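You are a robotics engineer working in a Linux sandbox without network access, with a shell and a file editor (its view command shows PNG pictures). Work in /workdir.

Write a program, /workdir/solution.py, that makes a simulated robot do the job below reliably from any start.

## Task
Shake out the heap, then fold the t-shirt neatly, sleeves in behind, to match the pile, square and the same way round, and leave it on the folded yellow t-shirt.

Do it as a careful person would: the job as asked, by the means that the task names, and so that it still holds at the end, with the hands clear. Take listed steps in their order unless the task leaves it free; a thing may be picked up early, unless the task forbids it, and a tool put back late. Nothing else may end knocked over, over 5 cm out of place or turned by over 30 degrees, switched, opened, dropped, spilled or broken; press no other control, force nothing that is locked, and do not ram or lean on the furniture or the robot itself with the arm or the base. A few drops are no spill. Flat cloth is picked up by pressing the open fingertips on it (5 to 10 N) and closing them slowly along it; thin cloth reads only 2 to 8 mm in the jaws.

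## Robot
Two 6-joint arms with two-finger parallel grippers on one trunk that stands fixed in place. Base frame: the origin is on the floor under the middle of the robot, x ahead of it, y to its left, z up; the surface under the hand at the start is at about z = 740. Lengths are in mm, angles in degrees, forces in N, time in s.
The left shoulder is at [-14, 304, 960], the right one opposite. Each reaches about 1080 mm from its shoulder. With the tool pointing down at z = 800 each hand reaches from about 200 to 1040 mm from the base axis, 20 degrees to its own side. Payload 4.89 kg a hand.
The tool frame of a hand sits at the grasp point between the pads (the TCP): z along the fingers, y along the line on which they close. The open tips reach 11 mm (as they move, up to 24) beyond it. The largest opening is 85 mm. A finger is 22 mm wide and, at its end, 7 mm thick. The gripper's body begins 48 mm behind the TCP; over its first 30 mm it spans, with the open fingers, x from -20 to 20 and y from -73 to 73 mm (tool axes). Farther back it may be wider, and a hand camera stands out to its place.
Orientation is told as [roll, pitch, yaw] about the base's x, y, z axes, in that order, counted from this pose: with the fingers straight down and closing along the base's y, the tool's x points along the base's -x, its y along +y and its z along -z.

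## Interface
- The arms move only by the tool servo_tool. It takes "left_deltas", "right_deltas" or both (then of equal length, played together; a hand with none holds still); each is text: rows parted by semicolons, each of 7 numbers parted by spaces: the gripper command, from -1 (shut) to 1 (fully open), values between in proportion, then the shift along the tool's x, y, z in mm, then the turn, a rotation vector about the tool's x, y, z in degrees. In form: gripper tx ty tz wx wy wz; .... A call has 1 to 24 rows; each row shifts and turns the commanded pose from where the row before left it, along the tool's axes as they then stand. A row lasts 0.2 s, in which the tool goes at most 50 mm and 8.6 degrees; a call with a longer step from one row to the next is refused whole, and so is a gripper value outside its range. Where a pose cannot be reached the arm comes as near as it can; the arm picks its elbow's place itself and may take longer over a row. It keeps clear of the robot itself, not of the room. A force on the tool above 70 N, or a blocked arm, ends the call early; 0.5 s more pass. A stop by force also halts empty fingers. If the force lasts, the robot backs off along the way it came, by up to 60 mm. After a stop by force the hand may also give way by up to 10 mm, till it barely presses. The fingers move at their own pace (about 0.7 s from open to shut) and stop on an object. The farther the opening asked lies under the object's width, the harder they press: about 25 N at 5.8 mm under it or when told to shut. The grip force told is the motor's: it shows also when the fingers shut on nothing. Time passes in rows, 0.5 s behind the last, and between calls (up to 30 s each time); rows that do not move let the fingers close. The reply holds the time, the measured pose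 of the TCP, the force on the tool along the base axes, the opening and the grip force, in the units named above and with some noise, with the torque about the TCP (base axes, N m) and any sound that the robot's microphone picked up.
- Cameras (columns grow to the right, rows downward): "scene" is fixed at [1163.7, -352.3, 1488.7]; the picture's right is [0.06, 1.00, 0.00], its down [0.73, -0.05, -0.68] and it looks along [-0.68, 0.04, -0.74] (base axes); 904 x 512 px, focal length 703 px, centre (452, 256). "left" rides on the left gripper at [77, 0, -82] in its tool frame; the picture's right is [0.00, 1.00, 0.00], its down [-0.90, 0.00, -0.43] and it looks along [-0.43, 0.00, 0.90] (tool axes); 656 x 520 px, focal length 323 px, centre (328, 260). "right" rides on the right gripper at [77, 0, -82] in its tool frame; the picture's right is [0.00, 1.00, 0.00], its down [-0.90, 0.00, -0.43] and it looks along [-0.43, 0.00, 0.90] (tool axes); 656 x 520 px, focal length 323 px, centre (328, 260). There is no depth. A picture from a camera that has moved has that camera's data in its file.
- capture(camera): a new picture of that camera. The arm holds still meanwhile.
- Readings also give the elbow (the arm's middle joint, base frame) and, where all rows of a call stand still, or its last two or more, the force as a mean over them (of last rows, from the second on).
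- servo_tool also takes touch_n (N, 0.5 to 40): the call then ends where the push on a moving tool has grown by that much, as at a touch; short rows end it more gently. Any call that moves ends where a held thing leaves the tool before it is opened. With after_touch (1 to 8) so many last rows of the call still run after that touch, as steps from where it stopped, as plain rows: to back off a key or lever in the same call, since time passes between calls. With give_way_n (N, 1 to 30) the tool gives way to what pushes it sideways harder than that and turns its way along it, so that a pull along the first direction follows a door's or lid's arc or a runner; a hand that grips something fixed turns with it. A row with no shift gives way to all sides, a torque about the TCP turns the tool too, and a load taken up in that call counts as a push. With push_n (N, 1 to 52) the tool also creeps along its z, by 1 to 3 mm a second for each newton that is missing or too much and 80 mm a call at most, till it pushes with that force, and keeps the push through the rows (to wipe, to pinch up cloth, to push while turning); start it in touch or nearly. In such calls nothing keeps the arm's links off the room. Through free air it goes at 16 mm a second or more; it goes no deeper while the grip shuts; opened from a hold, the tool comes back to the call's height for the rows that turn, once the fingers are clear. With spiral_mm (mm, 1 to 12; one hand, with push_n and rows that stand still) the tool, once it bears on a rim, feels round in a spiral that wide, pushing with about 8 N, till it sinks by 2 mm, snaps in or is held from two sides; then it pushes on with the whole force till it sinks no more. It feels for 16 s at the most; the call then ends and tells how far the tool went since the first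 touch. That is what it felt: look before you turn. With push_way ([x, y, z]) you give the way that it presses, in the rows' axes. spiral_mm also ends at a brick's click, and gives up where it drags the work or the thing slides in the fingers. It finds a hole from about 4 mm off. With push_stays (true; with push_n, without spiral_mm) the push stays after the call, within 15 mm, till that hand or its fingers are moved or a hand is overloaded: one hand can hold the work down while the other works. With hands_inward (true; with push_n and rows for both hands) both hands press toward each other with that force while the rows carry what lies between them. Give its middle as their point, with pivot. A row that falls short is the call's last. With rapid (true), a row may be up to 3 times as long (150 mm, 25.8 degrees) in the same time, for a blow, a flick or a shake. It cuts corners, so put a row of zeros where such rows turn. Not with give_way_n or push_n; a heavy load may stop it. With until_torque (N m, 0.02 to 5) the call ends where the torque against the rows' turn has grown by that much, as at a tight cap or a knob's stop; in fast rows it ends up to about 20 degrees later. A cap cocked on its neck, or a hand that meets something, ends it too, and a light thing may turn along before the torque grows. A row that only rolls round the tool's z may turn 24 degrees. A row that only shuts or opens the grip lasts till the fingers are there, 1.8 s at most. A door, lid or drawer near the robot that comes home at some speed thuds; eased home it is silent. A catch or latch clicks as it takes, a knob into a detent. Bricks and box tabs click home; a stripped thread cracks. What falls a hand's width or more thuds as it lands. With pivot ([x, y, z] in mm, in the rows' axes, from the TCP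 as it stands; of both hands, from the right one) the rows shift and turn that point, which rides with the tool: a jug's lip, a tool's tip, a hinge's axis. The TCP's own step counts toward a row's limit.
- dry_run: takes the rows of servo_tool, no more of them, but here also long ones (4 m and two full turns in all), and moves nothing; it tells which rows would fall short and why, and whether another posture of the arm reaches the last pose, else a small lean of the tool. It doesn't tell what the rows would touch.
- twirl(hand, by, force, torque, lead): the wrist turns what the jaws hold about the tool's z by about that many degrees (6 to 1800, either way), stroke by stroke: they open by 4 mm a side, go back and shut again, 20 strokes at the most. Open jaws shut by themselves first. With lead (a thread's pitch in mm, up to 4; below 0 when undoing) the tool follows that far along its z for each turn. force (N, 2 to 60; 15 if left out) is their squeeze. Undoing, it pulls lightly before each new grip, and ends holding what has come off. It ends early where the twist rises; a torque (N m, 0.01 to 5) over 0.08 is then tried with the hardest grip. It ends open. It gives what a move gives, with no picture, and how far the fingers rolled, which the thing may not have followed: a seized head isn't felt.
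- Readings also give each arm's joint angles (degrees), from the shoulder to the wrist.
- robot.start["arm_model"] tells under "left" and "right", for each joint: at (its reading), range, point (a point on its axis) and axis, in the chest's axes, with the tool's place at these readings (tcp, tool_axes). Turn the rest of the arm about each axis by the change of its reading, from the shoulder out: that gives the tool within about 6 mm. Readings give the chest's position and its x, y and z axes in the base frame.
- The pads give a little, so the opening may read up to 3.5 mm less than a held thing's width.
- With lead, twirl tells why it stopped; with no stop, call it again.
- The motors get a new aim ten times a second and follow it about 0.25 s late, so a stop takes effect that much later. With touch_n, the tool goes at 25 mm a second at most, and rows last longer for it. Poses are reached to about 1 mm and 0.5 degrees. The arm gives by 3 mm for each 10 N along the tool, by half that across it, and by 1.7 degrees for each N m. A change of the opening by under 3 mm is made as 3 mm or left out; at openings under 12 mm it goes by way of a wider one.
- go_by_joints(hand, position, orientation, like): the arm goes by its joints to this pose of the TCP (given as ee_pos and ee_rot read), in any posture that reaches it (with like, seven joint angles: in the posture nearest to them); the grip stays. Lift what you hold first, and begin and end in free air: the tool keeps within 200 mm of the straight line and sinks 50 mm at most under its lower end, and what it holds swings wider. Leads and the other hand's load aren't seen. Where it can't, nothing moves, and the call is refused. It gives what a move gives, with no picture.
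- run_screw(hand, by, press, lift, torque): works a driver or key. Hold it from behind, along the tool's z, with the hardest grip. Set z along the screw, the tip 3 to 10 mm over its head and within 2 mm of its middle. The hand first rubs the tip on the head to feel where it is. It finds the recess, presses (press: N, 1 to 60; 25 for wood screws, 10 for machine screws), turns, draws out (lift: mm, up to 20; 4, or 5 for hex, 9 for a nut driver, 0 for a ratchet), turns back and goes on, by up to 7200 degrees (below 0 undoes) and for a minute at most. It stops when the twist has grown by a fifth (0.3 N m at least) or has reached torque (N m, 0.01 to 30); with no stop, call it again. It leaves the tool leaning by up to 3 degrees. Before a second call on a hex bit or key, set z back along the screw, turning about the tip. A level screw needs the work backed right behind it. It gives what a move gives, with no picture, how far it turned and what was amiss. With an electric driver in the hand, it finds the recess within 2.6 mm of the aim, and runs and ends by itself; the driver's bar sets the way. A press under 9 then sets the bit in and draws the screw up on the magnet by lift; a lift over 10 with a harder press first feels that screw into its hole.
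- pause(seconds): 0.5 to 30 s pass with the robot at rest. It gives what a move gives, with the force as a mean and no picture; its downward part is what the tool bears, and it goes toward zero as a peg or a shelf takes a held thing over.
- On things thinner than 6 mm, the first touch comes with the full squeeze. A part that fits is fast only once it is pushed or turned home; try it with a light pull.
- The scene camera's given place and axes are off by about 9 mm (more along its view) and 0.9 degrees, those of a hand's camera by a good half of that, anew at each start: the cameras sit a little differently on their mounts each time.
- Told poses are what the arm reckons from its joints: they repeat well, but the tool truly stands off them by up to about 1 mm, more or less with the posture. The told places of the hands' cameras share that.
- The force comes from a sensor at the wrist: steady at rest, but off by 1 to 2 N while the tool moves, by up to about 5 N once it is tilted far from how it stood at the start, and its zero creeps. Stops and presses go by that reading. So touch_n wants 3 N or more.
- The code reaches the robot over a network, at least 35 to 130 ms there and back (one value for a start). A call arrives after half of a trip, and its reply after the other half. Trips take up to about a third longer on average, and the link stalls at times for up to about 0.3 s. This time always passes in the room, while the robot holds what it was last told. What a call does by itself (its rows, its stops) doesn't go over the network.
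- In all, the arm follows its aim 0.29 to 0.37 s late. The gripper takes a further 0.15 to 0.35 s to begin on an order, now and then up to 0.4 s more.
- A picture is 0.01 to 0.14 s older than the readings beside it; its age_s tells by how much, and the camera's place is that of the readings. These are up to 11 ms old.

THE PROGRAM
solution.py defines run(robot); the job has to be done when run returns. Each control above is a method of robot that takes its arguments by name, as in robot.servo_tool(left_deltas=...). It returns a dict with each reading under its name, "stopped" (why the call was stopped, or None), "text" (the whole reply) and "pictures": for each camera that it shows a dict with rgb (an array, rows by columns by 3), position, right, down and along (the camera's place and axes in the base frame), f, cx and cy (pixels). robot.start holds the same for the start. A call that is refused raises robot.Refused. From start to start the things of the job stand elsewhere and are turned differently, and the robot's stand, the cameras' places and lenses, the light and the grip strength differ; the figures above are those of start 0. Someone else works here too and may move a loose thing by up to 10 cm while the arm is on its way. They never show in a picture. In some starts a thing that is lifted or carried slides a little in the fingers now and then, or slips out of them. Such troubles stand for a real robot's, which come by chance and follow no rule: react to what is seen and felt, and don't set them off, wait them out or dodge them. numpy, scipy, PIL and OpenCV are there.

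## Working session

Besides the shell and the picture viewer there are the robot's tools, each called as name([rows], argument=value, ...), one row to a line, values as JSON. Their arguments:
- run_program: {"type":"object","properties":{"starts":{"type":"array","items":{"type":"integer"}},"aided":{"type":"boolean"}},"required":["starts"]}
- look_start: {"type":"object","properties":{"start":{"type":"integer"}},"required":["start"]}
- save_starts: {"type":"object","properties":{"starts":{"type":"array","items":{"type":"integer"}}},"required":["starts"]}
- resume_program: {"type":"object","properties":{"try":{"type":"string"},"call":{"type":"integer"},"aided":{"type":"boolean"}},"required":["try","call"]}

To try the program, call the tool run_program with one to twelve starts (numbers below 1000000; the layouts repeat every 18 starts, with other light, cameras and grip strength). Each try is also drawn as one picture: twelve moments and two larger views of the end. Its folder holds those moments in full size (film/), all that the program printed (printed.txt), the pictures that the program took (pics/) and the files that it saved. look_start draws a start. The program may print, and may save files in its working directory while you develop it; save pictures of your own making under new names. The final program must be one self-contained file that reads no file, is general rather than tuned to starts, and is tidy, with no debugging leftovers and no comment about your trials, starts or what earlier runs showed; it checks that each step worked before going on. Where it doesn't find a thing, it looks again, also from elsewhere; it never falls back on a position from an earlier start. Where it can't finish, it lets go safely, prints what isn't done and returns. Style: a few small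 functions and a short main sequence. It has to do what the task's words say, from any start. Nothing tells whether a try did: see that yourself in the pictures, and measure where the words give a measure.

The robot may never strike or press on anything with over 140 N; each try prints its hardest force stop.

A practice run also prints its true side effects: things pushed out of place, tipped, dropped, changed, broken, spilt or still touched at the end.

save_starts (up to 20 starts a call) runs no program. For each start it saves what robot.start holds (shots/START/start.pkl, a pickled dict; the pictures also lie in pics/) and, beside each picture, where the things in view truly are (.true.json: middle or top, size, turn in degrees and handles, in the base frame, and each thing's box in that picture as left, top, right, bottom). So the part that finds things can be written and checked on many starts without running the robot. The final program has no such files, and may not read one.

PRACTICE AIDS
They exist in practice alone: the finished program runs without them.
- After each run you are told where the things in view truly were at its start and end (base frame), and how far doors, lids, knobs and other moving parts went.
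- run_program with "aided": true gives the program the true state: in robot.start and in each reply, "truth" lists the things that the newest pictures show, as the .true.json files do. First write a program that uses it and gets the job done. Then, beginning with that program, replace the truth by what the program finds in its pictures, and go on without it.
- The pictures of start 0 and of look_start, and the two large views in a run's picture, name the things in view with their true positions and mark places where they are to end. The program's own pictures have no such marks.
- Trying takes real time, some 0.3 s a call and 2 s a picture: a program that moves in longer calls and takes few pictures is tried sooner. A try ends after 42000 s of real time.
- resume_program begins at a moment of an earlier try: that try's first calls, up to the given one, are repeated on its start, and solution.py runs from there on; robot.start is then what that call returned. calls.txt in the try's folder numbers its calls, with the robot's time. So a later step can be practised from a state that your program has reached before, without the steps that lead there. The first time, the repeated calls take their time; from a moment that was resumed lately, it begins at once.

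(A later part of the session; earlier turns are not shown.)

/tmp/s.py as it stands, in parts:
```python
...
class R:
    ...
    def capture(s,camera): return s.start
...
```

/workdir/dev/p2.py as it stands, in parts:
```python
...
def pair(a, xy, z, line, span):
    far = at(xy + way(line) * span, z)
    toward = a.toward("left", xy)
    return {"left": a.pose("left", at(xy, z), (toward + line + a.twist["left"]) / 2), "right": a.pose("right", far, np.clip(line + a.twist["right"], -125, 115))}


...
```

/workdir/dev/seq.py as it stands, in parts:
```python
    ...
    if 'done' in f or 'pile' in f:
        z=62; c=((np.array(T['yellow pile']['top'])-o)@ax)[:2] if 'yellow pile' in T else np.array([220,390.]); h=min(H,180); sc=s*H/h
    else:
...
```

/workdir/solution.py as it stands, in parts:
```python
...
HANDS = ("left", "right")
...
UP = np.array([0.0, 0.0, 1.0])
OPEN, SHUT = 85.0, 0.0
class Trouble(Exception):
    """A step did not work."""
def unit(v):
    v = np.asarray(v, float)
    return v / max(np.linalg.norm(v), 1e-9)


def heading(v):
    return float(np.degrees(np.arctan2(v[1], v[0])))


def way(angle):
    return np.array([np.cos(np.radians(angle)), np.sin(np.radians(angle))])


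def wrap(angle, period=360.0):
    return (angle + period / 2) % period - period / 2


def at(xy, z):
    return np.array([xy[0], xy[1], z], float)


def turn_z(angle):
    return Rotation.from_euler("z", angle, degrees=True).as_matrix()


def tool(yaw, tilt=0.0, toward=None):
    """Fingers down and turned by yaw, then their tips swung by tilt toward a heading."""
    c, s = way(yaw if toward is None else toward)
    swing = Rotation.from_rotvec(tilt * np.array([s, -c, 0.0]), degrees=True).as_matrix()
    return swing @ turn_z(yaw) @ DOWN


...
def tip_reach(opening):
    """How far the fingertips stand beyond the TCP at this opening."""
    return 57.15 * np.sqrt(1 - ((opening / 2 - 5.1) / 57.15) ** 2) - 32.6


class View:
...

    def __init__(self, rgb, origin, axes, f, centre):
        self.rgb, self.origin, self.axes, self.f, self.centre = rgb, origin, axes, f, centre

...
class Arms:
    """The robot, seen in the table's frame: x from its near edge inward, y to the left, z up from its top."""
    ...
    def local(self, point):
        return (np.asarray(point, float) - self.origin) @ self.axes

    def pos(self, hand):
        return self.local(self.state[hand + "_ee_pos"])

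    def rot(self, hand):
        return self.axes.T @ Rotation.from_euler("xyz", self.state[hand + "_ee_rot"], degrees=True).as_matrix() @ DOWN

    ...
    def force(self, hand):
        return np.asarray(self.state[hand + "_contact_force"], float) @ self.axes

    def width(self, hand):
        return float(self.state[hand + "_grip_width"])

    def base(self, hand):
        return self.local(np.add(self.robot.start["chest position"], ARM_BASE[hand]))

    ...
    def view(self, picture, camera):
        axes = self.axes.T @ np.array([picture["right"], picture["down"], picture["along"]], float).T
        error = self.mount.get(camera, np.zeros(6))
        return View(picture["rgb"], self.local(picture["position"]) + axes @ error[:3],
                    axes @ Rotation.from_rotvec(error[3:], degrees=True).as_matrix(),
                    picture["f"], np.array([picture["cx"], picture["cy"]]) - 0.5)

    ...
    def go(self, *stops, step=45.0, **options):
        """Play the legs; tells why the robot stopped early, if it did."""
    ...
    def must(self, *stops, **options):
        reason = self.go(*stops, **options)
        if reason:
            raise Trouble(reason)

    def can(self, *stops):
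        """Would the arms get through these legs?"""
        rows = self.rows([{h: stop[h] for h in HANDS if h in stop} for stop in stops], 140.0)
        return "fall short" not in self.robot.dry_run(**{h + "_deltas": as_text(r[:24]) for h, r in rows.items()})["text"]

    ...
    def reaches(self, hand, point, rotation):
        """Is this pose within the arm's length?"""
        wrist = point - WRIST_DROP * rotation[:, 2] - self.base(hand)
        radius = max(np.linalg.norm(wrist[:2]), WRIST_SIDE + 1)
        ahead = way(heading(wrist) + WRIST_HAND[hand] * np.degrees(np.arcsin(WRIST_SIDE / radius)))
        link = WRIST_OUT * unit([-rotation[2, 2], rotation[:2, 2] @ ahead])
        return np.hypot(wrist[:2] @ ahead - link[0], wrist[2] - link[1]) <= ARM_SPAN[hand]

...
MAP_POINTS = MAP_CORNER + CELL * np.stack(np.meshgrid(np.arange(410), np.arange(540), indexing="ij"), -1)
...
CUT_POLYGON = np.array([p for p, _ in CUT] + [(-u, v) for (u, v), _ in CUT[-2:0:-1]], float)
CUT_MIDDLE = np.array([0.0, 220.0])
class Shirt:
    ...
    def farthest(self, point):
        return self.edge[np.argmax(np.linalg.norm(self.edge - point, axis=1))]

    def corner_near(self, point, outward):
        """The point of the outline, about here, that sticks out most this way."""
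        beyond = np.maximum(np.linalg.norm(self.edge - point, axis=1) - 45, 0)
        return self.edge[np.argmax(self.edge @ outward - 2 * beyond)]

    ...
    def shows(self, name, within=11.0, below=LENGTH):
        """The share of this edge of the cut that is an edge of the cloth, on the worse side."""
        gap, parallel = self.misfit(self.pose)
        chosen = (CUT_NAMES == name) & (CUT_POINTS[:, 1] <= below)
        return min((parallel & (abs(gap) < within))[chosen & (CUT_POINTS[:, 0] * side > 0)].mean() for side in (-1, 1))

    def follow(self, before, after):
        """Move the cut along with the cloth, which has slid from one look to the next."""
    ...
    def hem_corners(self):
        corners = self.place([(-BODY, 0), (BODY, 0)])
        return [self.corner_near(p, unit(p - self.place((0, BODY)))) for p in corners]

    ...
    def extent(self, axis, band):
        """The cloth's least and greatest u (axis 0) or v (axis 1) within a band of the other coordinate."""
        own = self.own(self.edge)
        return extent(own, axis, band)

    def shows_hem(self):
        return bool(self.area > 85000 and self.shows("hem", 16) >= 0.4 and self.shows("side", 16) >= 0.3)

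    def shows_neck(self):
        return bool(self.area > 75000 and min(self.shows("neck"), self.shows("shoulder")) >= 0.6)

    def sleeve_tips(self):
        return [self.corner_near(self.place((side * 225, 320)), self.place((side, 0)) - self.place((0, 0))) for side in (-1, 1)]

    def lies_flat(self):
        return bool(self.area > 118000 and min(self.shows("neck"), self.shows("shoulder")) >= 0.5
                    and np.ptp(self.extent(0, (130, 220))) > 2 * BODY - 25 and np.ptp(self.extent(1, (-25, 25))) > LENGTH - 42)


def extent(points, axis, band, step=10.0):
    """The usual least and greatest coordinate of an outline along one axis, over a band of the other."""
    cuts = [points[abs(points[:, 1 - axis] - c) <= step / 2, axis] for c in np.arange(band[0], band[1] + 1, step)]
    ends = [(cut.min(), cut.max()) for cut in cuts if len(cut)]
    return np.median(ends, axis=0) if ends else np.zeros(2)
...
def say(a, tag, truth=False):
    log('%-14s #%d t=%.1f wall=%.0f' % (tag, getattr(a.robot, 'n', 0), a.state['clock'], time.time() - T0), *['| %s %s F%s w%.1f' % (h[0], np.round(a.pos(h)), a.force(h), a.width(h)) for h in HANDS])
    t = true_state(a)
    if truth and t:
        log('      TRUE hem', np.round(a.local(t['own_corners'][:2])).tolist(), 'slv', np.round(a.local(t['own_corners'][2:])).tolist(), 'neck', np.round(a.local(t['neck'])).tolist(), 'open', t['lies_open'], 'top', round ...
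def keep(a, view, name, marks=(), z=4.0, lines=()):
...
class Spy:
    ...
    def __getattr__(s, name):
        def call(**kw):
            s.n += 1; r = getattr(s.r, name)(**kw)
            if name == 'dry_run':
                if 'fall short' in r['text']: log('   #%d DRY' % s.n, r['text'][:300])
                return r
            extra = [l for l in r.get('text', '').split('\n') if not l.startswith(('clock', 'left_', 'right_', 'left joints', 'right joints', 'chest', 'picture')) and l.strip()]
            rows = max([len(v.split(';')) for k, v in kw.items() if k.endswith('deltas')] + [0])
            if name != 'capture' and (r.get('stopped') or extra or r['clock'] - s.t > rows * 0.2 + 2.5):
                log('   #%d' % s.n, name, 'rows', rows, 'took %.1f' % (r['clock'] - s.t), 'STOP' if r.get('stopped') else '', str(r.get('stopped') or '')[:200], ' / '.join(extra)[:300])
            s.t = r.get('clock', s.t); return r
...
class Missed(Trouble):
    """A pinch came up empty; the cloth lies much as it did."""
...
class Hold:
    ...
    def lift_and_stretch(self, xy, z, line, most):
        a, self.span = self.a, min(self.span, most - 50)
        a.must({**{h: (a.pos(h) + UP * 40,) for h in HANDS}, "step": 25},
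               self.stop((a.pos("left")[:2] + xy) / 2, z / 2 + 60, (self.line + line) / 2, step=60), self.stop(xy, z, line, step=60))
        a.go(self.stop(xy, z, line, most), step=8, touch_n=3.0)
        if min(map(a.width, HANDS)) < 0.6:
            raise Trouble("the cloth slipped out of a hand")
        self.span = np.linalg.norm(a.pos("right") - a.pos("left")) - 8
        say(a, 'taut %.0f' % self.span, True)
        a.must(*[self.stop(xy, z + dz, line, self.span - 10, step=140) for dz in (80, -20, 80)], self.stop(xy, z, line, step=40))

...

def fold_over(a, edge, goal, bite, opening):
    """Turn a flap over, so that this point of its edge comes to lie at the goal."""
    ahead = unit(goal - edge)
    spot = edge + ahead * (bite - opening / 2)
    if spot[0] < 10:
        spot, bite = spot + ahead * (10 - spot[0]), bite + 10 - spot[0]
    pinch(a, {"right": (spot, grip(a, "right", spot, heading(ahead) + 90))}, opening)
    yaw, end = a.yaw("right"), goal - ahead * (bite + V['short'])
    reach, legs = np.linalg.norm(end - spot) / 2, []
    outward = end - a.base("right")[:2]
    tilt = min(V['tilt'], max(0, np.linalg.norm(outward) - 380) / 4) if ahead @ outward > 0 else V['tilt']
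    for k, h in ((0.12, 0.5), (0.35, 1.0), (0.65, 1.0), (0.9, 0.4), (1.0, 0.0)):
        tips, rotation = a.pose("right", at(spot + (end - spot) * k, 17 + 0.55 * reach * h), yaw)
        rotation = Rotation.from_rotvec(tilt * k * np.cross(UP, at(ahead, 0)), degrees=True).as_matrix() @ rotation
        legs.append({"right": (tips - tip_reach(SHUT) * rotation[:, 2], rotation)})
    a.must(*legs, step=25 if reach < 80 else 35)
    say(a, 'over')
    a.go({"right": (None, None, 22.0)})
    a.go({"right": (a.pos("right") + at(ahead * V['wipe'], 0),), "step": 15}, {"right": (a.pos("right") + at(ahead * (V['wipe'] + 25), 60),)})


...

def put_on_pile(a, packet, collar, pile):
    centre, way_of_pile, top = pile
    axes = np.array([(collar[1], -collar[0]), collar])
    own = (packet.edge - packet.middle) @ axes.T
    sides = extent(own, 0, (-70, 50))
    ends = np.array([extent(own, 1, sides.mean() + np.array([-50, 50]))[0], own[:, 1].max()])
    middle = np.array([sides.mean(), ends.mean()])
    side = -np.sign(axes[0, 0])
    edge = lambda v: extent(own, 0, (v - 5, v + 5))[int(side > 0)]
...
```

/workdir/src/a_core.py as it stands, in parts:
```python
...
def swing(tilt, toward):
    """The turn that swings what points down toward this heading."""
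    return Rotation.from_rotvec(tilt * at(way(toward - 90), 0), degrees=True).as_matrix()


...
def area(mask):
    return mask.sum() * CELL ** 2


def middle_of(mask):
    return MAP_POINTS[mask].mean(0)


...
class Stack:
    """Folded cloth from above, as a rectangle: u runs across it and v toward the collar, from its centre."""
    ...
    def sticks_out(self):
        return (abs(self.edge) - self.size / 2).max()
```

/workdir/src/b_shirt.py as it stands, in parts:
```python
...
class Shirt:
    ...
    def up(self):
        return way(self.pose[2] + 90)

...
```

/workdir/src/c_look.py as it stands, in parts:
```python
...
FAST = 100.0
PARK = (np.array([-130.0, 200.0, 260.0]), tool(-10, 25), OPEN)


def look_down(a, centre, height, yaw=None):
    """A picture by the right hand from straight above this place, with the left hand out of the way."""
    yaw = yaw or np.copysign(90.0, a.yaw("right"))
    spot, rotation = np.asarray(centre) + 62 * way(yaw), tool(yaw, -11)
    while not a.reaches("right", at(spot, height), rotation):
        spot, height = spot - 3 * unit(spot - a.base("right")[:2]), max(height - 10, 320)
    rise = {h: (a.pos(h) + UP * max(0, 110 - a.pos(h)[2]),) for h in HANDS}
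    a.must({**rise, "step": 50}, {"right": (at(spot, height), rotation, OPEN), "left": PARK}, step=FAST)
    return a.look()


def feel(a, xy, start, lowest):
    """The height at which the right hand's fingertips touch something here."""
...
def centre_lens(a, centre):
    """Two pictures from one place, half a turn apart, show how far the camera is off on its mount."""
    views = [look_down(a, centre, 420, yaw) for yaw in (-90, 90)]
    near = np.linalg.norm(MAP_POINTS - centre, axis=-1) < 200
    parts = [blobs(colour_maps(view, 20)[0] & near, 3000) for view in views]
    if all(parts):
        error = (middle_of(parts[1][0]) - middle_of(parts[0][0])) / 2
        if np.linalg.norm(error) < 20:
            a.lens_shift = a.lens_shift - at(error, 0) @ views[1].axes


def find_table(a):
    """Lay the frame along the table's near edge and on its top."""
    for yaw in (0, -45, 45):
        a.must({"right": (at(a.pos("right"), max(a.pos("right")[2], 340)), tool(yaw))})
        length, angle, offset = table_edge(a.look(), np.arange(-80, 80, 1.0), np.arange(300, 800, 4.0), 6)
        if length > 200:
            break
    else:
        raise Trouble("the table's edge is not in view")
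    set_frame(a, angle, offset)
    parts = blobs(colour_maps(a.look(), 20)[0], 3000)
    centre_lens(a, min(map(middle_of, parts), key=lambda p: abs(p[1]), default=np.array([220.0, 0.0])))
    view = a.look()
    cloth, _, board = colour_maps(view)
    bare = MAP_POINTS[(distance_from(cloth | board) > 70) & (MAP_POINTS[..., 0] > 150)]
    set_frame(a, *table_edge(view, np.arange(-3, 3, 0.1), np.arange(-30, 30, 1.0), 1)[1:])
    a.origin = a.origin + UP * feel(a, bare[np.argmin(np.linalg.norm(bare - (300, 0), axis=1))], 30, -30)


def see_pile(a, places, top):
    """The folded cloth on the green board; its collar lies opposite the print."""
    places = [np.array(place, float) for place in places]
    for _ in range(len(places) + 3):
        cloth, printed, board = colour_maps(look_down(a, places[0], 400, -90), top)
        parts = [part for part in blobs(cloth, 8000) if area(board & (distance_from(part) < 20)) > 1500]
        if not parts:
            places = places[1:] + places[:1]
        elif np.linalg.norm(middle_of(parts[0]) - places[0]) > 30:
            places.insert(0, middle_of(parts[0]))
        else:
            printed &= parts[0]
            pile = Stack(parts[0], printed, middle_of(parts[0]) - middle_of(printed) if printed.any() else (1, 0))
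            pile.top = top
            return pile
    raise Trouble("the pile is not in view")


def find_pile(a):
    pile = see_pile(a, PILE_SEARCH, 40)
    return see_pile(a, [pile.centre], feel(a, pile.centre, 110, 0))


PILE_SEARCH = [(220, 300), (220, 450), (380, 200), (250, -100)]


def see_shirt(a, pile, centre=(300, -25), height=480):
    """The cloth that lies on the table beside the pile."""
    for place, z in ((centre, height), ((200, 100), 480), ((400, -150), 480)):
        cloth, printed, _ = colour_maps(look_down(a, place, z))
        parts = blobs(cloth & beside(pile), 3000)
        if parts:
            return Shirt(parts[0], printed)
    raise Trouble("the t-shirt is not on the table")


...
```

```bash
cd /workdir && python3 - <<'EOF'
p='/workdir/src/c_look.py'; s=open(p).read()
s=s.replace('''

PILE_SEARCH = [(220, 300), (220, 450), (380, 200), (250, -100)]
''','')
s=s.replace('''tool(-10, 25), OPEN)
''','''tool(-10, 25), OPEN)
SEARCH = [(220, 300), (220, 450), (380, 200), (250, -100)]
''').replace('PILE_SEARCH, 40','SEARCH, 50').replace('400, -90), top)','400, -90), top - 10)')
open(p,'w').write(s)
EOF
cat > src/d_spread.py <<'EOF'


# ---------------------------------------------------------------- handling cloth
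YAW_RANGE = (-125.0, 115.0)
LOW = 35.0


def grip(a, hand, xy, along):
    """The tool's rotation for a pinch whose ridge runs along this heading, as far as the arm allows."""
    point = at(xy, 20)
    if hand == "right":
        options = [y for y in wrap(along, 180) + np.array([-180, 0, 180]) if YAW_RANGE[0] <= y <= YAW_RANGE[1]]
        return a.pose(hand, point, min(options, key=lambda y: abs(y + 15)))[1]
    toward = a.toward(hand, point)
    yaw = toward + np.clip(wrap(along - toward, 180), -15, 15 if xy[1] > 60 or not a.wide else 0)
    return tool(yaw, next((t for t in np.arange(a.lean(hand, point), 54, 2) if a.reaches(hand, point, tool(yaw, t))), 54))


def corner_pick(a, hand, shirt, tip, bite):
    """Where and how to pinch this corner of the cloth, on the table's top."""
    inward = shirt.inward(tip)
    spot = tip + bite * inward
    inner = MAP_POINTS[shirt.mask & (MAP_POINTS[..., 0] >= 18) & (shirt.depth < -8)]
    if spot[0] < 18 and len(inner):
        spot = inner[np.argmin(np.linalg.norm(inner - spot, axis=1))]
    return spot, grip(a, hand, spot, heading(inward))


def tips_at(xy, z, rotation, opening=SHUT):
    """The pose with the fingertips' middle over this place and their lowest corner at this height."""
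    return at(xy, z + 11 * abs(rotation[2, 0]) + opening / 2 * abs(rotation[2, 1])) - tip_reach(opening) * rotation[:, 2], rotation


def carry_at(a, hand, xy, z, yaw=None):
    return tips_at(xy, z, a.pose(hand, at(xy, z + 20), yaw)[1])


def pinch(a, picks, opening=45.0, level=0.0):
    """Press the open fingertips on the cloth and shut them; picks maps a hand to its place and rotation."""
    def pose(hand, z):
        return tips_at(picks[hand][0], z, picks[hand][1], opening)
    a.must({**{h: (*pose(h, level + 70), opening) for h in picks}, "step": FAST},
           {**{h: pose(h, level + 13) for h in picks}, "step": 30})
    for hand in picks:
        a.go({hand: pose(hand, level - 18)}, step=5, touch_n=5)
    a.go({h: (a.pos(h) - UP, None, SHUT) for h in picks}, {"rows": 4})
    if min(map(a.width, picks)) < 1.0:
        release(a, *picks)
        raise Missed("the fingers closed on nothing")


def check_hold(a, *hands):
    if min(map(a.width, hands)) < 0.6:
        raise Trouble("the cloth slipped out of a hand")


def release(a, *hands, opening=50.0):
    a.go({h: (None, None, opening) for h in hands})
    a.go({h: (a.pos(h) - 25 * a.rot(h)[:, 2] + UP * 50,) for h in hands})


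def let_go(a):
    held = [h for h in HANDS if a.opening[h] < 15]
    if held:
        a.go({h: (at(a.pos(h), min(a.pos(h)[2], 100)),) for h in held})
        release(a, *held)


def until_gripped(step, *arguments):
    """Do a step that looks and then pinches, with a deeper bite each time that the pinch comes up empty."""
    for deeper in (0, 7, 14):
        try:
            return step(*arguments, deeper)
        except Missed:
            continue
    raise Trouble("the fingers got no hold of the cloth")


# ---------------------------------------------------------------- spreading the shirt
def shake_out(a, pick, level=0.0):
    """Hang the shirt from one point, shake it, and trail it over the table to where the left hand reaches."""
    foot, head = np.array([380.0, -245.0]), np.array([125.0, 150.0])
    pinch(a, {"right": pick}, level=level)
    here, yaw = a.pos("right"), a.yaw("right")
    top = a.pose("right", at(foot, 640), yaw)[1]
    a.must({"right": (here + UP * 40,), "step": 25},
           {"right": a.pose("right", at(0.6 * here[:2] + 0.4 * foot, 400), yaw), "step": 70}, {"right": (at(foot, 570), top), "step": 70},
           *[{"right": (at(foot, z),), "step": 140} for z in (520, 640, 520, 640)], {"right": (at(foot, 525),), "step": 50})
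    check_hold(a, "right")
    a.must({"right": a.pose("right", at(head - 25 * unit(head - foot), LOW + 5), yaw), "step": 70},
           {"right": (at(head, LOW),), "step": 25})
    release(a, "right")
    return head


def drag(a, pick, goal):
    pinch(a, {"right": pick})
    a.must({"right": (at(pick[0] + 8 * unit(goal - pick[0]), LOW),), "step": 12},
           {"right": a.pose("right", at(goal, LOW), a.yaw("right")), "step": 35})
    release(a, "right")


def left_can_take(a, picks):
    spot, rotation = picks["left"]
    return (spot[1] > -195 and a.reaches("left", at(spot, 20), rotation)
            and a.can(*[{h: tips_at(xy, z, r) for h, (xy, r) in picks.items()} for z in (70, -8)]))


def take_two(a, pile, shirt, tips, bite):
    """Pinch two corners; the right hand first draws the nearer one to where the left hand reaches."""
    for _ in range(3):
        tips = sorted(tips, key=lambda p: p @ way(-35))
        picks = {h: corner_pick(a, h, shirt, tip, bite) for h, tip in zip(HANDS, tips)}
        if left_can_take(a, picks):
            pinch(a, picks)
            return Hold(a)
        spot = picks["left"][0]
        y = np.clip(spot[1] - 0.3 * max(spot[0] - 100, 0), -120, 150)
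        goal = np.array([np.interp(y, (-120, 150), (50, 135)), y])
        span, middle = np.linalg.norm(tips[1] - tips[0]), shirt.middle
        drag(a, corner_pick(a, "right", shirt, tips[0], bite), goal)
        shirt = see_shirt(a, pile)
        first = goal + tips[0] - spot
        second = first + unit(tips[1] - first) * min(span, np.linalg.norm(tips[1] - first))
        tips = [shirt.corner_near(new, unit(old - middle)) for new, old in zip((first, second), tips)]
    raise Trouble("the left hand does not reach the t-shirt")


class Hold:
    """Both hands hold the cloth; a stop is given by the left hand's place and the line to the right one."""

    def __init__(self, a):
        gap = a.pos("right") - a.pos("left")
        self.a, self.line, self.span = a, heading(gap), np.linalg.norm(gap)
        self.twist = a.yaw("right") - self.line

    def stop(self, xy, z, line, span=None, **more):
        far = at(xy + way(line) * (span or self.span), z)
        return {"left": self.a.pose("left", at(xy, z)),
                "right": self.a.pose("right", far, np.clip(line + self.twist, *YAW_RANGE)), **more}

    def stretch_and_shake(self, xy, z, line, most):
        a, self.span = self.a, min(self.span, most - 50)
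        a.must({**{h: (a.pos(h) + UP * 40,) for h in HANDS}, "step": 25},
               self.stop((a.pos("left")[:2] + xy) / 2, z / 2 + 60, (self.line + line) / 2, step=60), self.stop(xy, z, line, step=60))
        a.go(self.stop(xy, z, line, most), step=8, touch_n=3.0)
        check_hold(a, *HANDS)
        self.line, self.span = line, np.linalg.norm(a.pos("right") - a.pos("left")) - 8
        a.must(*[self.stop(xy, z + dz, line, self.span - 10, step=140) for dz in (80, -20, 80)], self.stop(xy, z, line, step=40))

    def lay(self, start, end, z, flick):
        """Swing the hanging cloth back and lower it along a slope, so that it trails flat behind the hands."""
        a, line, end = self.a, self.line, np.array(end, float)
        starts = [np.add(start, (shift, shift / 2)) for shift in (0, 12, 24, 36)]
        start = next((xy for xy in starts if a.can(self.stop(xy, z, line))), starts[-1])
        last = end - 20 * unit(end - start)
        back = [self.stop(start, z, line, step=140, rows=2)] if flick else [self.stop(start, z, line, step=30), {"rows": 4}]
        a.must(*back, *[self.stop(start + (last - start) * k, z + (LOW + 6 - z) * k, line, rows=2, step=140) for k in (1 / 3, 2 / 3, 1)],
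               self.stop(end, LOW, line))
        release(a, *HANDS)
        return end


def lay_by_corners(a, pile, shirt, tips, bite):
    """Stretch the shirt between two corners and lay it down; gives the left hand's last place."""
    hold = take_two(a, pile, shirt, tips, bite)
    hold.stretch_and_shake(np.array([25.0, 40.0]), 430, -28, 545)
    return hold.lay((-10, -80), (110, 175), 355, False)


def lay_by_hem(a, pile, shirt, bite):
    """Hang the shirt from its hem and lay it on its front."""
    hold = take_two(a, pile, shirt, shirt.hem_corners(), bite)
    top_faces_left = way(hold.line + 90) @ shirt.up > 0
    rest, start, end = (((56, -100), (47, -190), (98, 180)) if top_faces_left == shirt.front_up
                        else ((92, 125), (96, 190), (47, -185)))
    hold.stretch_and_shake(np.array(rest, float), 455, -8, 318)
    flick = FLICK or shirt.front_up
    return hold.lay(start, end, 450 if flick else 425, flick)


FLICK = True


def spread(a, pile, rounds=16):
    """Shake the shirt from ever better corners until its hem shows and it can be laid flat on its front."""
    anchor, shakes, bite = None, 0, 13.0
    for _ in range(rounds):
        a.wide, shirt = True, see_shirt(a, pile)
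        if anchor is not None and shirt.lies_flat() and not shirt.front_up:
            return shirt
        tail = shirt.farthest(pile.centre if anchor is None else anchor)
        head = tail if anchor is None else shirt.corner_near(anchor, unit(anchor - tail))
        try:
            if shirt.shows_hem():
                anchor, shakes = lay_by_hem(a, pile, shirt, bite + 6), 0
            elif shirt.shows_neck():
                anchor, shakes = lay_by_corners(a, pile, shirt, shirt.sleeve_tips(), bite), 0
            elif shakes and np.linalg.norm(tail - head) > 470 - 15 * shakes:
                anchor, shakes = lay_by_corners(a, pile, shirt, [head, tail], bite), 0
            else:
                anchor, shakes = shake_out(a, corner_pick(a, "right", shirt, tail, bite)), shakes + 1
            bite = 13.0
        except Missed:
            bite += 6.0
        except Trouble:
            let_go(a)
            anchor, shakes = None, 0
    raise Trouble("the t-shirt did not come to lie flat")
EOF
cat > src/e_fold.py <<'EOF'


# ---------------------------------------------------------------- folding
SIDE_ROLL, END_ROLL = 7.0, 15.0  # what the rounding of a fold takes, at a side and at the end
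HEM_TAPER = 16.0                 # the hem half is folded narrower, so that it stays shut and hidden


def see_again(a, pile, flat):
    """A close look at the shirt, with the flat cut kept on its neckline."""
    now = see_shirt(a, pile, flat.place(CUT_MIDDLE), 400)
    flat.follow(flat.neckline, now, (0.0, 0.0))
    return now


def fold_over(a, edge, goal, bite, tilt):
    """Turn a flap over, so that this point of its edge comes to lie at the goal, and stroke its edge flat."""
    ahead, opening = unit(goal - edge), bite + 10
    spot = edge + ahead * (bite - opening / 2)
    if spot[0] < 14:
        spot, bite = spot + ahead * (14 - spot[0]), bite + 14 - spot[0]
    pinch(a, {"right": (spot, grip(a, "right", spot, heading(ahead) + 90))}, opening)
    yaw, end = a.yaw("right"), goal - ahead * (bite + 8)
    reach, outward, legs = np.linalg.norm(end - spot) / 2, end - a.base("right")[:2], []
    if ahead @ outward > 0:
        tilt = min(tilt, max(0, np.linalg.norm(outward) - 380) / 4)
    for share, rise in ((0.12, 0.5), (0.35, 1.0), (0.65, 1.0), (0.9, 0.4), (1.0, 0.0)):
        tips, rotation = a.pose("right", at(spot + (end - spot) * share, 19 + 0.55 * reach * rise), yaw)
        rotation = swing(-tilt * share, heading(ahead)) @ rotation
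        legs.append({"right": (tips - tip_reach(SHUT) * rotation[:, 2], rotation)})
    a.must(*legs, step=25 if reach < 80 else 35)
    a.go({"right": (None, None, 22.0)})
    a.go({"right": (a.pos("right") + at(ahead * 30, 0),), "step": 15}, {"right": (a.pos("right") + at(ahead * 55, 60),)})


def fold_flap(a, pile, flat, side, part, deeper):
    """Fold in one side's hem corner, its sleeve, or whatever else still sticks out there."""
    own = flat.own(see_again(a, pile, flat).edge)
    out = side * own[:, 0]
    low = own[out > 0.4 * out.max(), 1].min()
    band = {"sleeve": own[:, 1] > 215, "hem": (own[:, 1] > low + 16) & (own[:, 1] < low + 45), "rest": out > 0}[part]
    v = np.median(own[band & (out > out[band].max() - (25 if part == "sleeve" else 5)), 1])
    reach = out[abs(own[:, 1] - v) < 4].max()
    line = pile.size[0] / 2 - SIDE_ROLL - np.interp(v, (30, 280), (HEM_TAPER, 0))
    if reach - line > 22:
        edge, goal = flat.place([(side * reach, v), (side * (2 * line - reach), v + (10 if part == "sleeve" else 0))])
        fold_over(a, edge, goal, 28 + deeper, 15 if part == "sleeve" else 35)


def slide_nearer(a, pile, flat, near, deeper):
    """Draw the strip sideways by its near edge; tells whether the left hand now reaches all along it."""
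    before = see_again(a, pile, flat)
    own = flat.own(before.edge)
    spots = [flat.place((extent(own, 0, (v - 5, v + 5))[int(near > 0)] - near * (12 + deeper), v)) for v in (85, 340)]
    spots = dict(zip(HANDS, sorted(spots, key=lambda p: -p[1])))
    if max(spot[0] for spot in spots.values()) < 110:
        return True
    goals = {h: (spot[0] - flat.place((0, flat.own(spot)[1]))[0] + 160, spot[1]) for h, spot in spots.items()}
    if not a.reaches("left", *a.pose("left", at(spots["left"], 18))):
        spots, goals = {"right": spots["left"]}, {"right": (140, spots["left"][1])}
    pinch(a, {h: (spot, grip(a, h, spot, heading(flat.up))) for h, spot in spots.items()}, 40)
    a.must({h: carry_at(a, h, goal, 6, a.yaw(h)) for h, goal in goals.items()}, step=15)
    release(a, *spots, opening=40)
    now = see_shirt(a, pile, flat.place(CUT_MIDDLE) - (60, 0), 400)
    flat.follow(own[::3], now, (*(now.middle - before.middle), 0.0))
    return len(spots) == 2


def fold_in_half(a, pile, flat, deeper):
    """Both hands take the corners of the strip's left end, draw the strip after them and lay that end on the other."""
    own = flat.own(see_again(a, pile, flat).edge)
    end = np.sign(flat.up[1])
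    spots = [own[np.argmax(own @ (side, end))] - (side * (17 if end > 0 else 10), end * (12 + deeper)) for side in (-1, 1)]
    crease = own[:, 1].max() - (pile.size[1] + 10) - (END_ROLL if end < 0 else 0)
    goals = [(u, 2 * crease - v + end * 8) for u, v in spots]
    spots, goals = map(np.array, zip(*sorted(zip(flat.place(spots), flat.place(goals)), key=lambda pair: pair[0][0])))
    ahead, draw = end * flat.up, max(70, -65 - goals[0][1])
    tops, goals = spots + (draw - 58) * ahead, goals + draw * ahead
    pinch(a, {"left": (spots[0], grip(a, "left", spots[0], heading(ahead) - 90)), "right": (spots[1], tool(heading(ahead) - 90, -10))}, 40)
    rotation = a.rot("right")

    def stop(places, z):
        return {"left": carry_at(a, "left", places[0], z), "right": tips_at(places[1], z, rotation)}
    a.must(stop(spots, 20), stop(spots + (tops - spots) * 0.35, 100), stop(tops, 130), step=25)
    check_hold(a, *HANDS)
    a.must(*[stop(tops + (goals - tops) * share, 24 + (140 if end > 0 else 110) * rise)
             for share, rise in ((0.25, 1.0), (0.5, 1.0), (0.8, 0.45), (0.96, 0.08), (1.0, 0.0))], step=30)
    release(a, *HANDS, opening=30)
    return goals.mean(0) + 85 * ahead


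def fold(a, pile, shirt):
    """Sides and sleeves onto the back, then in half; gives the flat cut and the place of the folded shirt."""
    a.wide, flat = False, see_shirt(a, pile, shirt.place(CUT_MIDDLE), 400)
    near = -np.sign(way(flat.pose[2])[0])
    for side in (near, -near):
        for part in ("hem", "sleeve", "rest"):
            until_gripped(fold_flap, a, pile, flat, side, part)
    if not any(until_gripped(slide_nearer, a, pile, flat, near) for _ in range(3)):
        raise Trouble("the left hand does not reach the t-shirt")
    return flat, until_gripped(fold_in_half, a, pile, flat)


# ---------------------------------------------------------------- onto the pile
# The left hand does not reach the pile's far end, so the collar is swung there. Per row: how far the hands are
# from their farthest place, their height over the pile, and the lean of the left one.
SWING = [(-75, 245, 73), (-150, 250, 70), (-78, 282, 73), (0, 240, 76), (0, 192, 73), (-3, 66, 64), (-35, 43, 56)]


class Crease:
    """Both hands at the two ends of the folded shirt's crease."""

    def __init__(self, a, packet, bite):
        sides = extent(packet.edge, 0, np.array([20, 40]) - packet.size[1] / 2) + (16, -16)
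        spots = [(u, extent(packet.edge, 1, (u - 5, u + 5))[0] + bite) for u in sides]
        left, right = sorted(packet.place(spots), key=lambda p: p[0])
        self.a, self.middle, self.line, self.span = a, (left + right) / 2, heading(right - left), np.linalg.norm(right - left) + 7
        self.picks = {"left": (left, grip(a, "left", left, self.line)), "right": (right, tool(self.line))}

    def ends(self, middle, line):
        return [middle + side * self.span / 2 * way(line) for side in (-1, 1)]

    def stop(self, middle, z, line, lean, **more):
        a, (left, right) = self.a, self.ends(middle, line)
        rotation = tool(line, max(lean, a.lean("left", at(left, z + 10), line)), a.toward("left", left))
        return {"left": tips_at(left, z, rotation), "right": carry_at(a, "right", right, z, line), **more}

    def resting(self, middle, z, line, ahead, **more):
        """A stop with the fingers leaning toward the collar, and along the crease as nearly as they took it."""
        for hand, spot, taken in zip(HANDS, self.ends(middle, line), (25, 0)):
            poses = [tips_at(spot, z, swing(38, ahead) @ tool(line, taken + change)) for change in sorted(range(-50, 51, 5), key=abs)]
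            more[hand] = next((pose for pose in poses if self.a.reaches(hand, *pose)), poses[0])
        return more


def see_packet(a, pile, flat, place):
    shirt = see_shirt(a, pile, place, 330)
    packet = Stack(shirt.mask, shirt.printed, flat.up)
    if (abs(packet.size - pile.size) > SIZE_SLACK).any() or packet.sticks_out() > SIZE_SLACK or shirt.front_up != (flat.up[1] > 0):
        raise Trouble("the fold does not match the pile")
    return packet


SIZE_SLACK = 45


def put_on_pile(a, pile, flat, place, deeper):
    """Hang the folded shirt from its crease, swing its collar over the pile and draw it back until it lies square."""
    packet = see_packet(a, pile, flat, place)
    hold, ahead = Crease(a, packet, 14 + deeper / 2), heading(pile.ahead)
    line, last = ahead + np.copysign(90, flat.up[1]), 23 - packet.size[1] / 2

    def over(along, z, lean):
        return hold.stop(pile.place((0, along)), pile.top + z, line, lean)
    far = next((s for s in range(40, -60, -4) if all(a.reaches("left", *over(s + 6, *row[1:])["left"]) for row in SWING[3:6])), None)
    if far is None:
        raise Trouble("the left hand does not reach the pile")
    pinch(a, hold.picks, 45, 8)
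    a.must(*[hold.stop(hold.middle + shift * packet.ahead, z, hold.line, lean, step=step)
             for shift, z, lean, step in ((0, 25, 0, 12), (30, 110, 40, 25), (65, 245, 55, 30))],
           hold.stop((hold.middle + pile.centre) / 2 - (40, 0), pile.top + 235, (hold.line + line) / 2, 68),
           over(far, 235, 76), {"rows": 2}, step=35)
    check_hold(a, *HANDS)
    a.must(*[over(far + along, z, lean) for along, z, lean in SWING], step=149)
    a.must(*[hold.resting(pile.place((0, last)), pile.top + z, line, ahead, step=20) for z in (22, 14)])
    a.go({h: (None, None, 34.0) for h in HANDS})
    a.go(*[{h: (a.pos(h) + at(-back * pile.ahead, rise),) for h in HANDS} for back, rise in ((38, 6), (55, 70))], step=25)


def lies_neatly(a, pile):
    """Is the pile no wider or longer than before, with the print where it belongs?"""
    now = see_pile(a, [pile.centre], pile.top + 12)
    return bool((now.size - pile.size < 18).all() and now.sticks_out() < 13 and area(now.printed) > 0.6 * area(pile.printed)
                and (abs(now.own(middle_of(now.printed)) - pile.own(middle_of(pile.printed))) < (20, 30)).all())


def fetch_from_pile(a, pile):
    """Take the shirt off the pile, if it lies there."""
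    spot = pile.place((0, 50))
    level = feel(a, spot, pile.top + 50, pile.top - 20)
    if level > pile.top + 3:
        shake_out(a, (spot, grip(a, "right", spot, heading(pile.ahead))), level)


# ---------------------------------------------------------------- the job
ATTEMPTS = 3


def attempt(a, pile):
    flat, place = fold(a, pile, spread(a, pile))
    pile = see_pile(a, [pile.centre, *SEARCH], pile.top)
    until_gripped(put_on_pile, a, pile, flat, place)
    if not lies_neatly(a, pile):
        raise Trouble("the t-shirt does not lie square on the pile")


def run(robot):
    a = Arms(robot)
    find_table(a)
    pile = find_pile(a)
    for number in range(ATTEMPTS):
        try:
            if number:
                fetch_from_pile(a, pile)
            attempt(a, pile)
            return
        except Trouble as trouble:
            let_go(a)
            print("Not done:", trouble)
EOF
cat > dev/hook.py <<'EOF'


# ---- development only
import pickle, time, sys, traceback
LOG = open('log.txt', 'w', buffering=1)
def log(*x): print(*x, file=LOG)
np.set_printoptions(precision=1, suppress=True, linewidth=200)
T0 = time.time(); S = dict(n=0, rec=None, file=None, a=None, truth=None)
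class Late(BaseException): pass
def callers():
    f, out = sys._getframe(2), []
    while f: out.append(f.f_code.co_name); f = f.f_back
    return out
def say(a, tag):
    log('%-14s #%d t=%.1f wall=%.0f' % (tag, a.robot.n, a.state['clock'], time.time() - T0), *['| %s %s F%s w%.1f' % (h[0], np.round(a.pos(h)), np.array(a.state[h + '_contact_force']) @ a.axes, a.width(h)) for h in HANDS])
def truth(a):
    for t in S['truth'] or []:
        if 'printed' in t['name']:
            log('      TRUE hem', np.round(a.local(t['own_corners'][:2])).tolist(), 'slv', np.round(a.local(t['own_corners'][2:])).tolist(), 'neck', np.round(a.local(t['neck'])).tolist(), 'open', t['lies_open'], 'top', round(t['top_z'] - a.origin[2]))
            p = [p for p in S['truth'] if p['name'] == 'yellow pile']
            if p and np.linalg.norm(np.subtract(p[0]['top'], t['centre'])[:2]) < 160:
                th = wrap(p[0]['yaw'] + 135, 180) - 45; own = lambda q: np.round((np.array(q) - p[0]['top']) @ turn_z(th)).astype(int).tolist()
                log('      ONPILE hem', own(t['own_corners'][:2]), 'slv', own(t['own_corners'][2:]), 'neck', own(t['neck']), 'corners', own(t['corners']), 'thick', t['top_z'] - p[0]['top'][2])
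def dump(): pickle.dump(S['rec'], open(S['file'], 'wb'))
def mark(marks=(), lines=()): S['rec']['marks'] += list(marks); S['rec']['lines'] += list(lines); dump()
def peek(a, tag):
    r = a.robot.capture(camera='scene'); say(a, tag); truth(a); cv2.imwrite('s%03d_%s.jpg' % (a.state['clock'], tag), r['pictures']['scene']['rgb'][..., ::-1])
class Spy:
    def __init__(s, robot): s.r = robot; s.start = robot.start; s.Refused = robot.Refused; s.n = 0; s.t = robot.start['clock']
    def __getattr__(s, name):
        def call(**kw):
            s.n += 1; r = getattr(s.r, name)(**kw)
            if name == 'capture': S['truth'] = r.get('truth'); return r
            if name == 'dry_run':
                if 'fall short' in r['text']: log('   #%d DRY' % s.n, r['text'][:300])
                return r
            extra = [l for l in r.get('text', '').split('\n') if not l.startswith(('clock', 'left_', 'right_', 'left joints', 'right joints', 'chest', 'picture')) and l.strip()]
            rows = max([len(v.split(';')) for k, v in kw.items() if k.endswith('deltas')] + [0])
            if (r.get('stopped') or extra or r['clock'] - s.t > rows * 0.2 + 2.5) and 'changed by as much' not in str(r.get('stopped')):
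                log('   #%d' % s.n, name, callers()[1:4], 'rows', rows, 'took %.1f' % (r['clock'] - s.t), 'STOP' if r.get('stopped') else '', ' / '.join(extra)[:300] or r.get('stopped') or '')
            s.t = r.get('clock', s.t); return r
        return call
def wrapf(owner, name, before=None, after=None):
    get, put = (owner.__getitem__, owner.__setitem__) if isinstance(owner, dict) else (lambda n: getattr(owner, n), lambda n, f: setattr(owner, n, f))
    inner = get(name)
    def hooked(*x, **k):
        if before: before(*x, **k)
        r = inner(*x, **k)
        if after: after(r, *x, **k)
        return r
    put(name, hooked)
def _look(view, a):
    name = next(n for n in callers() if n not in ('hooked', 'look_down', 'see_shirt', 'see_again', '<listcomp>', 'see_pile'))
    S['n'] += 1; S['file'] = 'k%03d_%02d_%s.pkl' % (a.state['clock'], S['n'], name.replace('_', '-'))
    S['rec'] = {'marks': [], 'lines': [], 'view': (view.rgb, view.origin, view.axes, view.f, view.centre), 'frame': (a.origin, a.axes), 'truth': S['truth'], 'pos': {h: a.pos(h) for h in HANDS}, 'rot': {h: a.rot(h) for h in HANDS}, 'clock': a.state['clock'], 'call': a.robot.n, 'lens': a.lens_shift}
    dump(); say(a, 'look ' + name); truth(a)
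def _shirt(s, a, *x):
    if 'spread' in callers() or 'fold' == callers()[1]:
        log('SHIRT A%.0f hem%.1f side%.1f top%.2f' % (s.area / 1000, s.shows('hem'), s.shows('side'), s.shows('top')), 'UP' * s.front_up, 'HEM' * bool(s.shows_hem()), 'NECK' * bool(s.shows_neck()), 'FLAT' * bool(s.lies_flat()))
        if s.area > 70000: mark(lines=[s.place(np.r_[CUT_POLYGON, CUT_POLYGON[:1]])])
        if 'spread' in callers() and a.state['clock'] > S['deadline'] and not s.lies_flat() and not s.shows_hem(): raise Late
def _stack(_, s, *x):
    log('STACK', callers()[1:4], s.centre, round(heading(s.ahead), 1), s.size, 'out %.0f' % s.sticks_out(), 'print', area(s.printed), s.own(middle_of(s.printed)) if s.printed.any() else '')
    mark(lines=[s.place(np.array([(1, 1), (1, -1), (-1, -1), (-1, 1), (1, 1)]) * s.size / 2)])
def _trouble(self, *x): Exception.__init__(self, *x); log('TROUBLE', type(self).__name__, *x, [n for n in callers() if n != 'hooked'][:4]); say(S['a'], 'trouble')
def _must(_, a, *stops, **k):
    if callers()[1] == 'put_on_pile':
        if k.get('step') in (35, 149): peek(a, {35: 'above', 149: 'landed'}[k['step']])
        else: say(a, 'put')
def _neat(ok, a, pile):
    log('NEAT', ok); peek(a, 'done')
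    for d in ((70, -70), (-70, 70)): look_down(a, pile.centre + d, 380, -90)
G = globals(); Trouble.__init__ = _trouble
wrapf(Arms, '__init__', after=lambda _, a, r: S.update(a=a)); wrapf(Arms, 'look', after=_look); wrapf(Arms, 'must', after=_must); wrapf(Stack, '__init__', after=_stack)
wrapf(G, 'see_shirt', after=_shirt); wrapf(G, 'lies_neatly', after=_neat)
wrapf(G, 'pinch', lambda a, picks, *x, **k: mark([p[0] for p in picks.values()]), lambda _, a, *x, **k: say(a, 'pinched'))
wrapf(G, 'fold_over', lambda a, edge, goal, *x: mark([edge, goal]))
wrapf(G, 'see_again', after=lambda now, a, pile, flat: (log('pose', flat.pose, 'widths', [extent(flat.own(now.edge), 0, (v - 5, v + 5)).round().tolist() for v in (30, 110, 190, 300, 380)]), mark(lines=[flat.place([(s * 90, -20), (s * 90, 450)]) for s in (-1, 1)])))
wrapf(G, 'feel', after=lambda z, a, *x: log('felt', x, z))
wrapf(G, 'find_table', after=lambda _, a: log('FRAME', heading(a.axes[:, 0]), a.origin @ a.axes, 'lens', a.lens_shift))
wrapf(Hold, 'stretch_and_shake', after=lambda _, h, *x: say(h.a, 'taut %.0f' % h.span)); wrapf(Hold, 'lay', lambda h, *x: log('lay', x))
KEYS = {(1164, -352): 0, (1032, -130): 1, (741, 300): 2, (1006, -540): 3, (1053, -514): 4, (789, 331): 5, (1158, -554): 6, (931, 207): 7, (836, -784): 8, (725, -909): 9, (1143, -616): 10, (1272, -522): 11, (1213, -544): 12, (1180, -9): 13, (1224, -219): 14, (962, 271): 15, (1060, -595): 16, (1493, -104): 17}
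def lane(robot):
    p = robot.start['pictures']['scene']['position']
    return min(KEYS.items(), key=lambda k: abs(k[0][0] - p[0]) + abs(k[0][1] - p[1]))[1]
def setup(robot): pass
_run = run
def run(robot):
    S['deadline'] = robot.start['clock'] + 260
    try:
        setup(robot); _run(Spy(robot))
    except BaseException as e:
        log(traceback.format_exc()); print('EXC', repr(e)[:150])
EOF
cat > dev/v1.py <<'EOF'
def setup(robot):
    global ATTEMPTS, FLICK
    L = lane(robot); ATTEMPTS = 1; FLICK = L % 3 != 0; log('lane', L, 'flick', FLICK)
EOF
cat > dev/b.sh <<'EOF'
#!/bin/bash
cd /workdir; cat src/*.py "${@}" > solution.py; python3 -c "import ast;ast.parse(open('solution.py').read())"; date
EOF
dev/b.sh dev/hook.py dev/v1.py
```

```text
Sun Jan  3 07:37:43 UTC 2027
```

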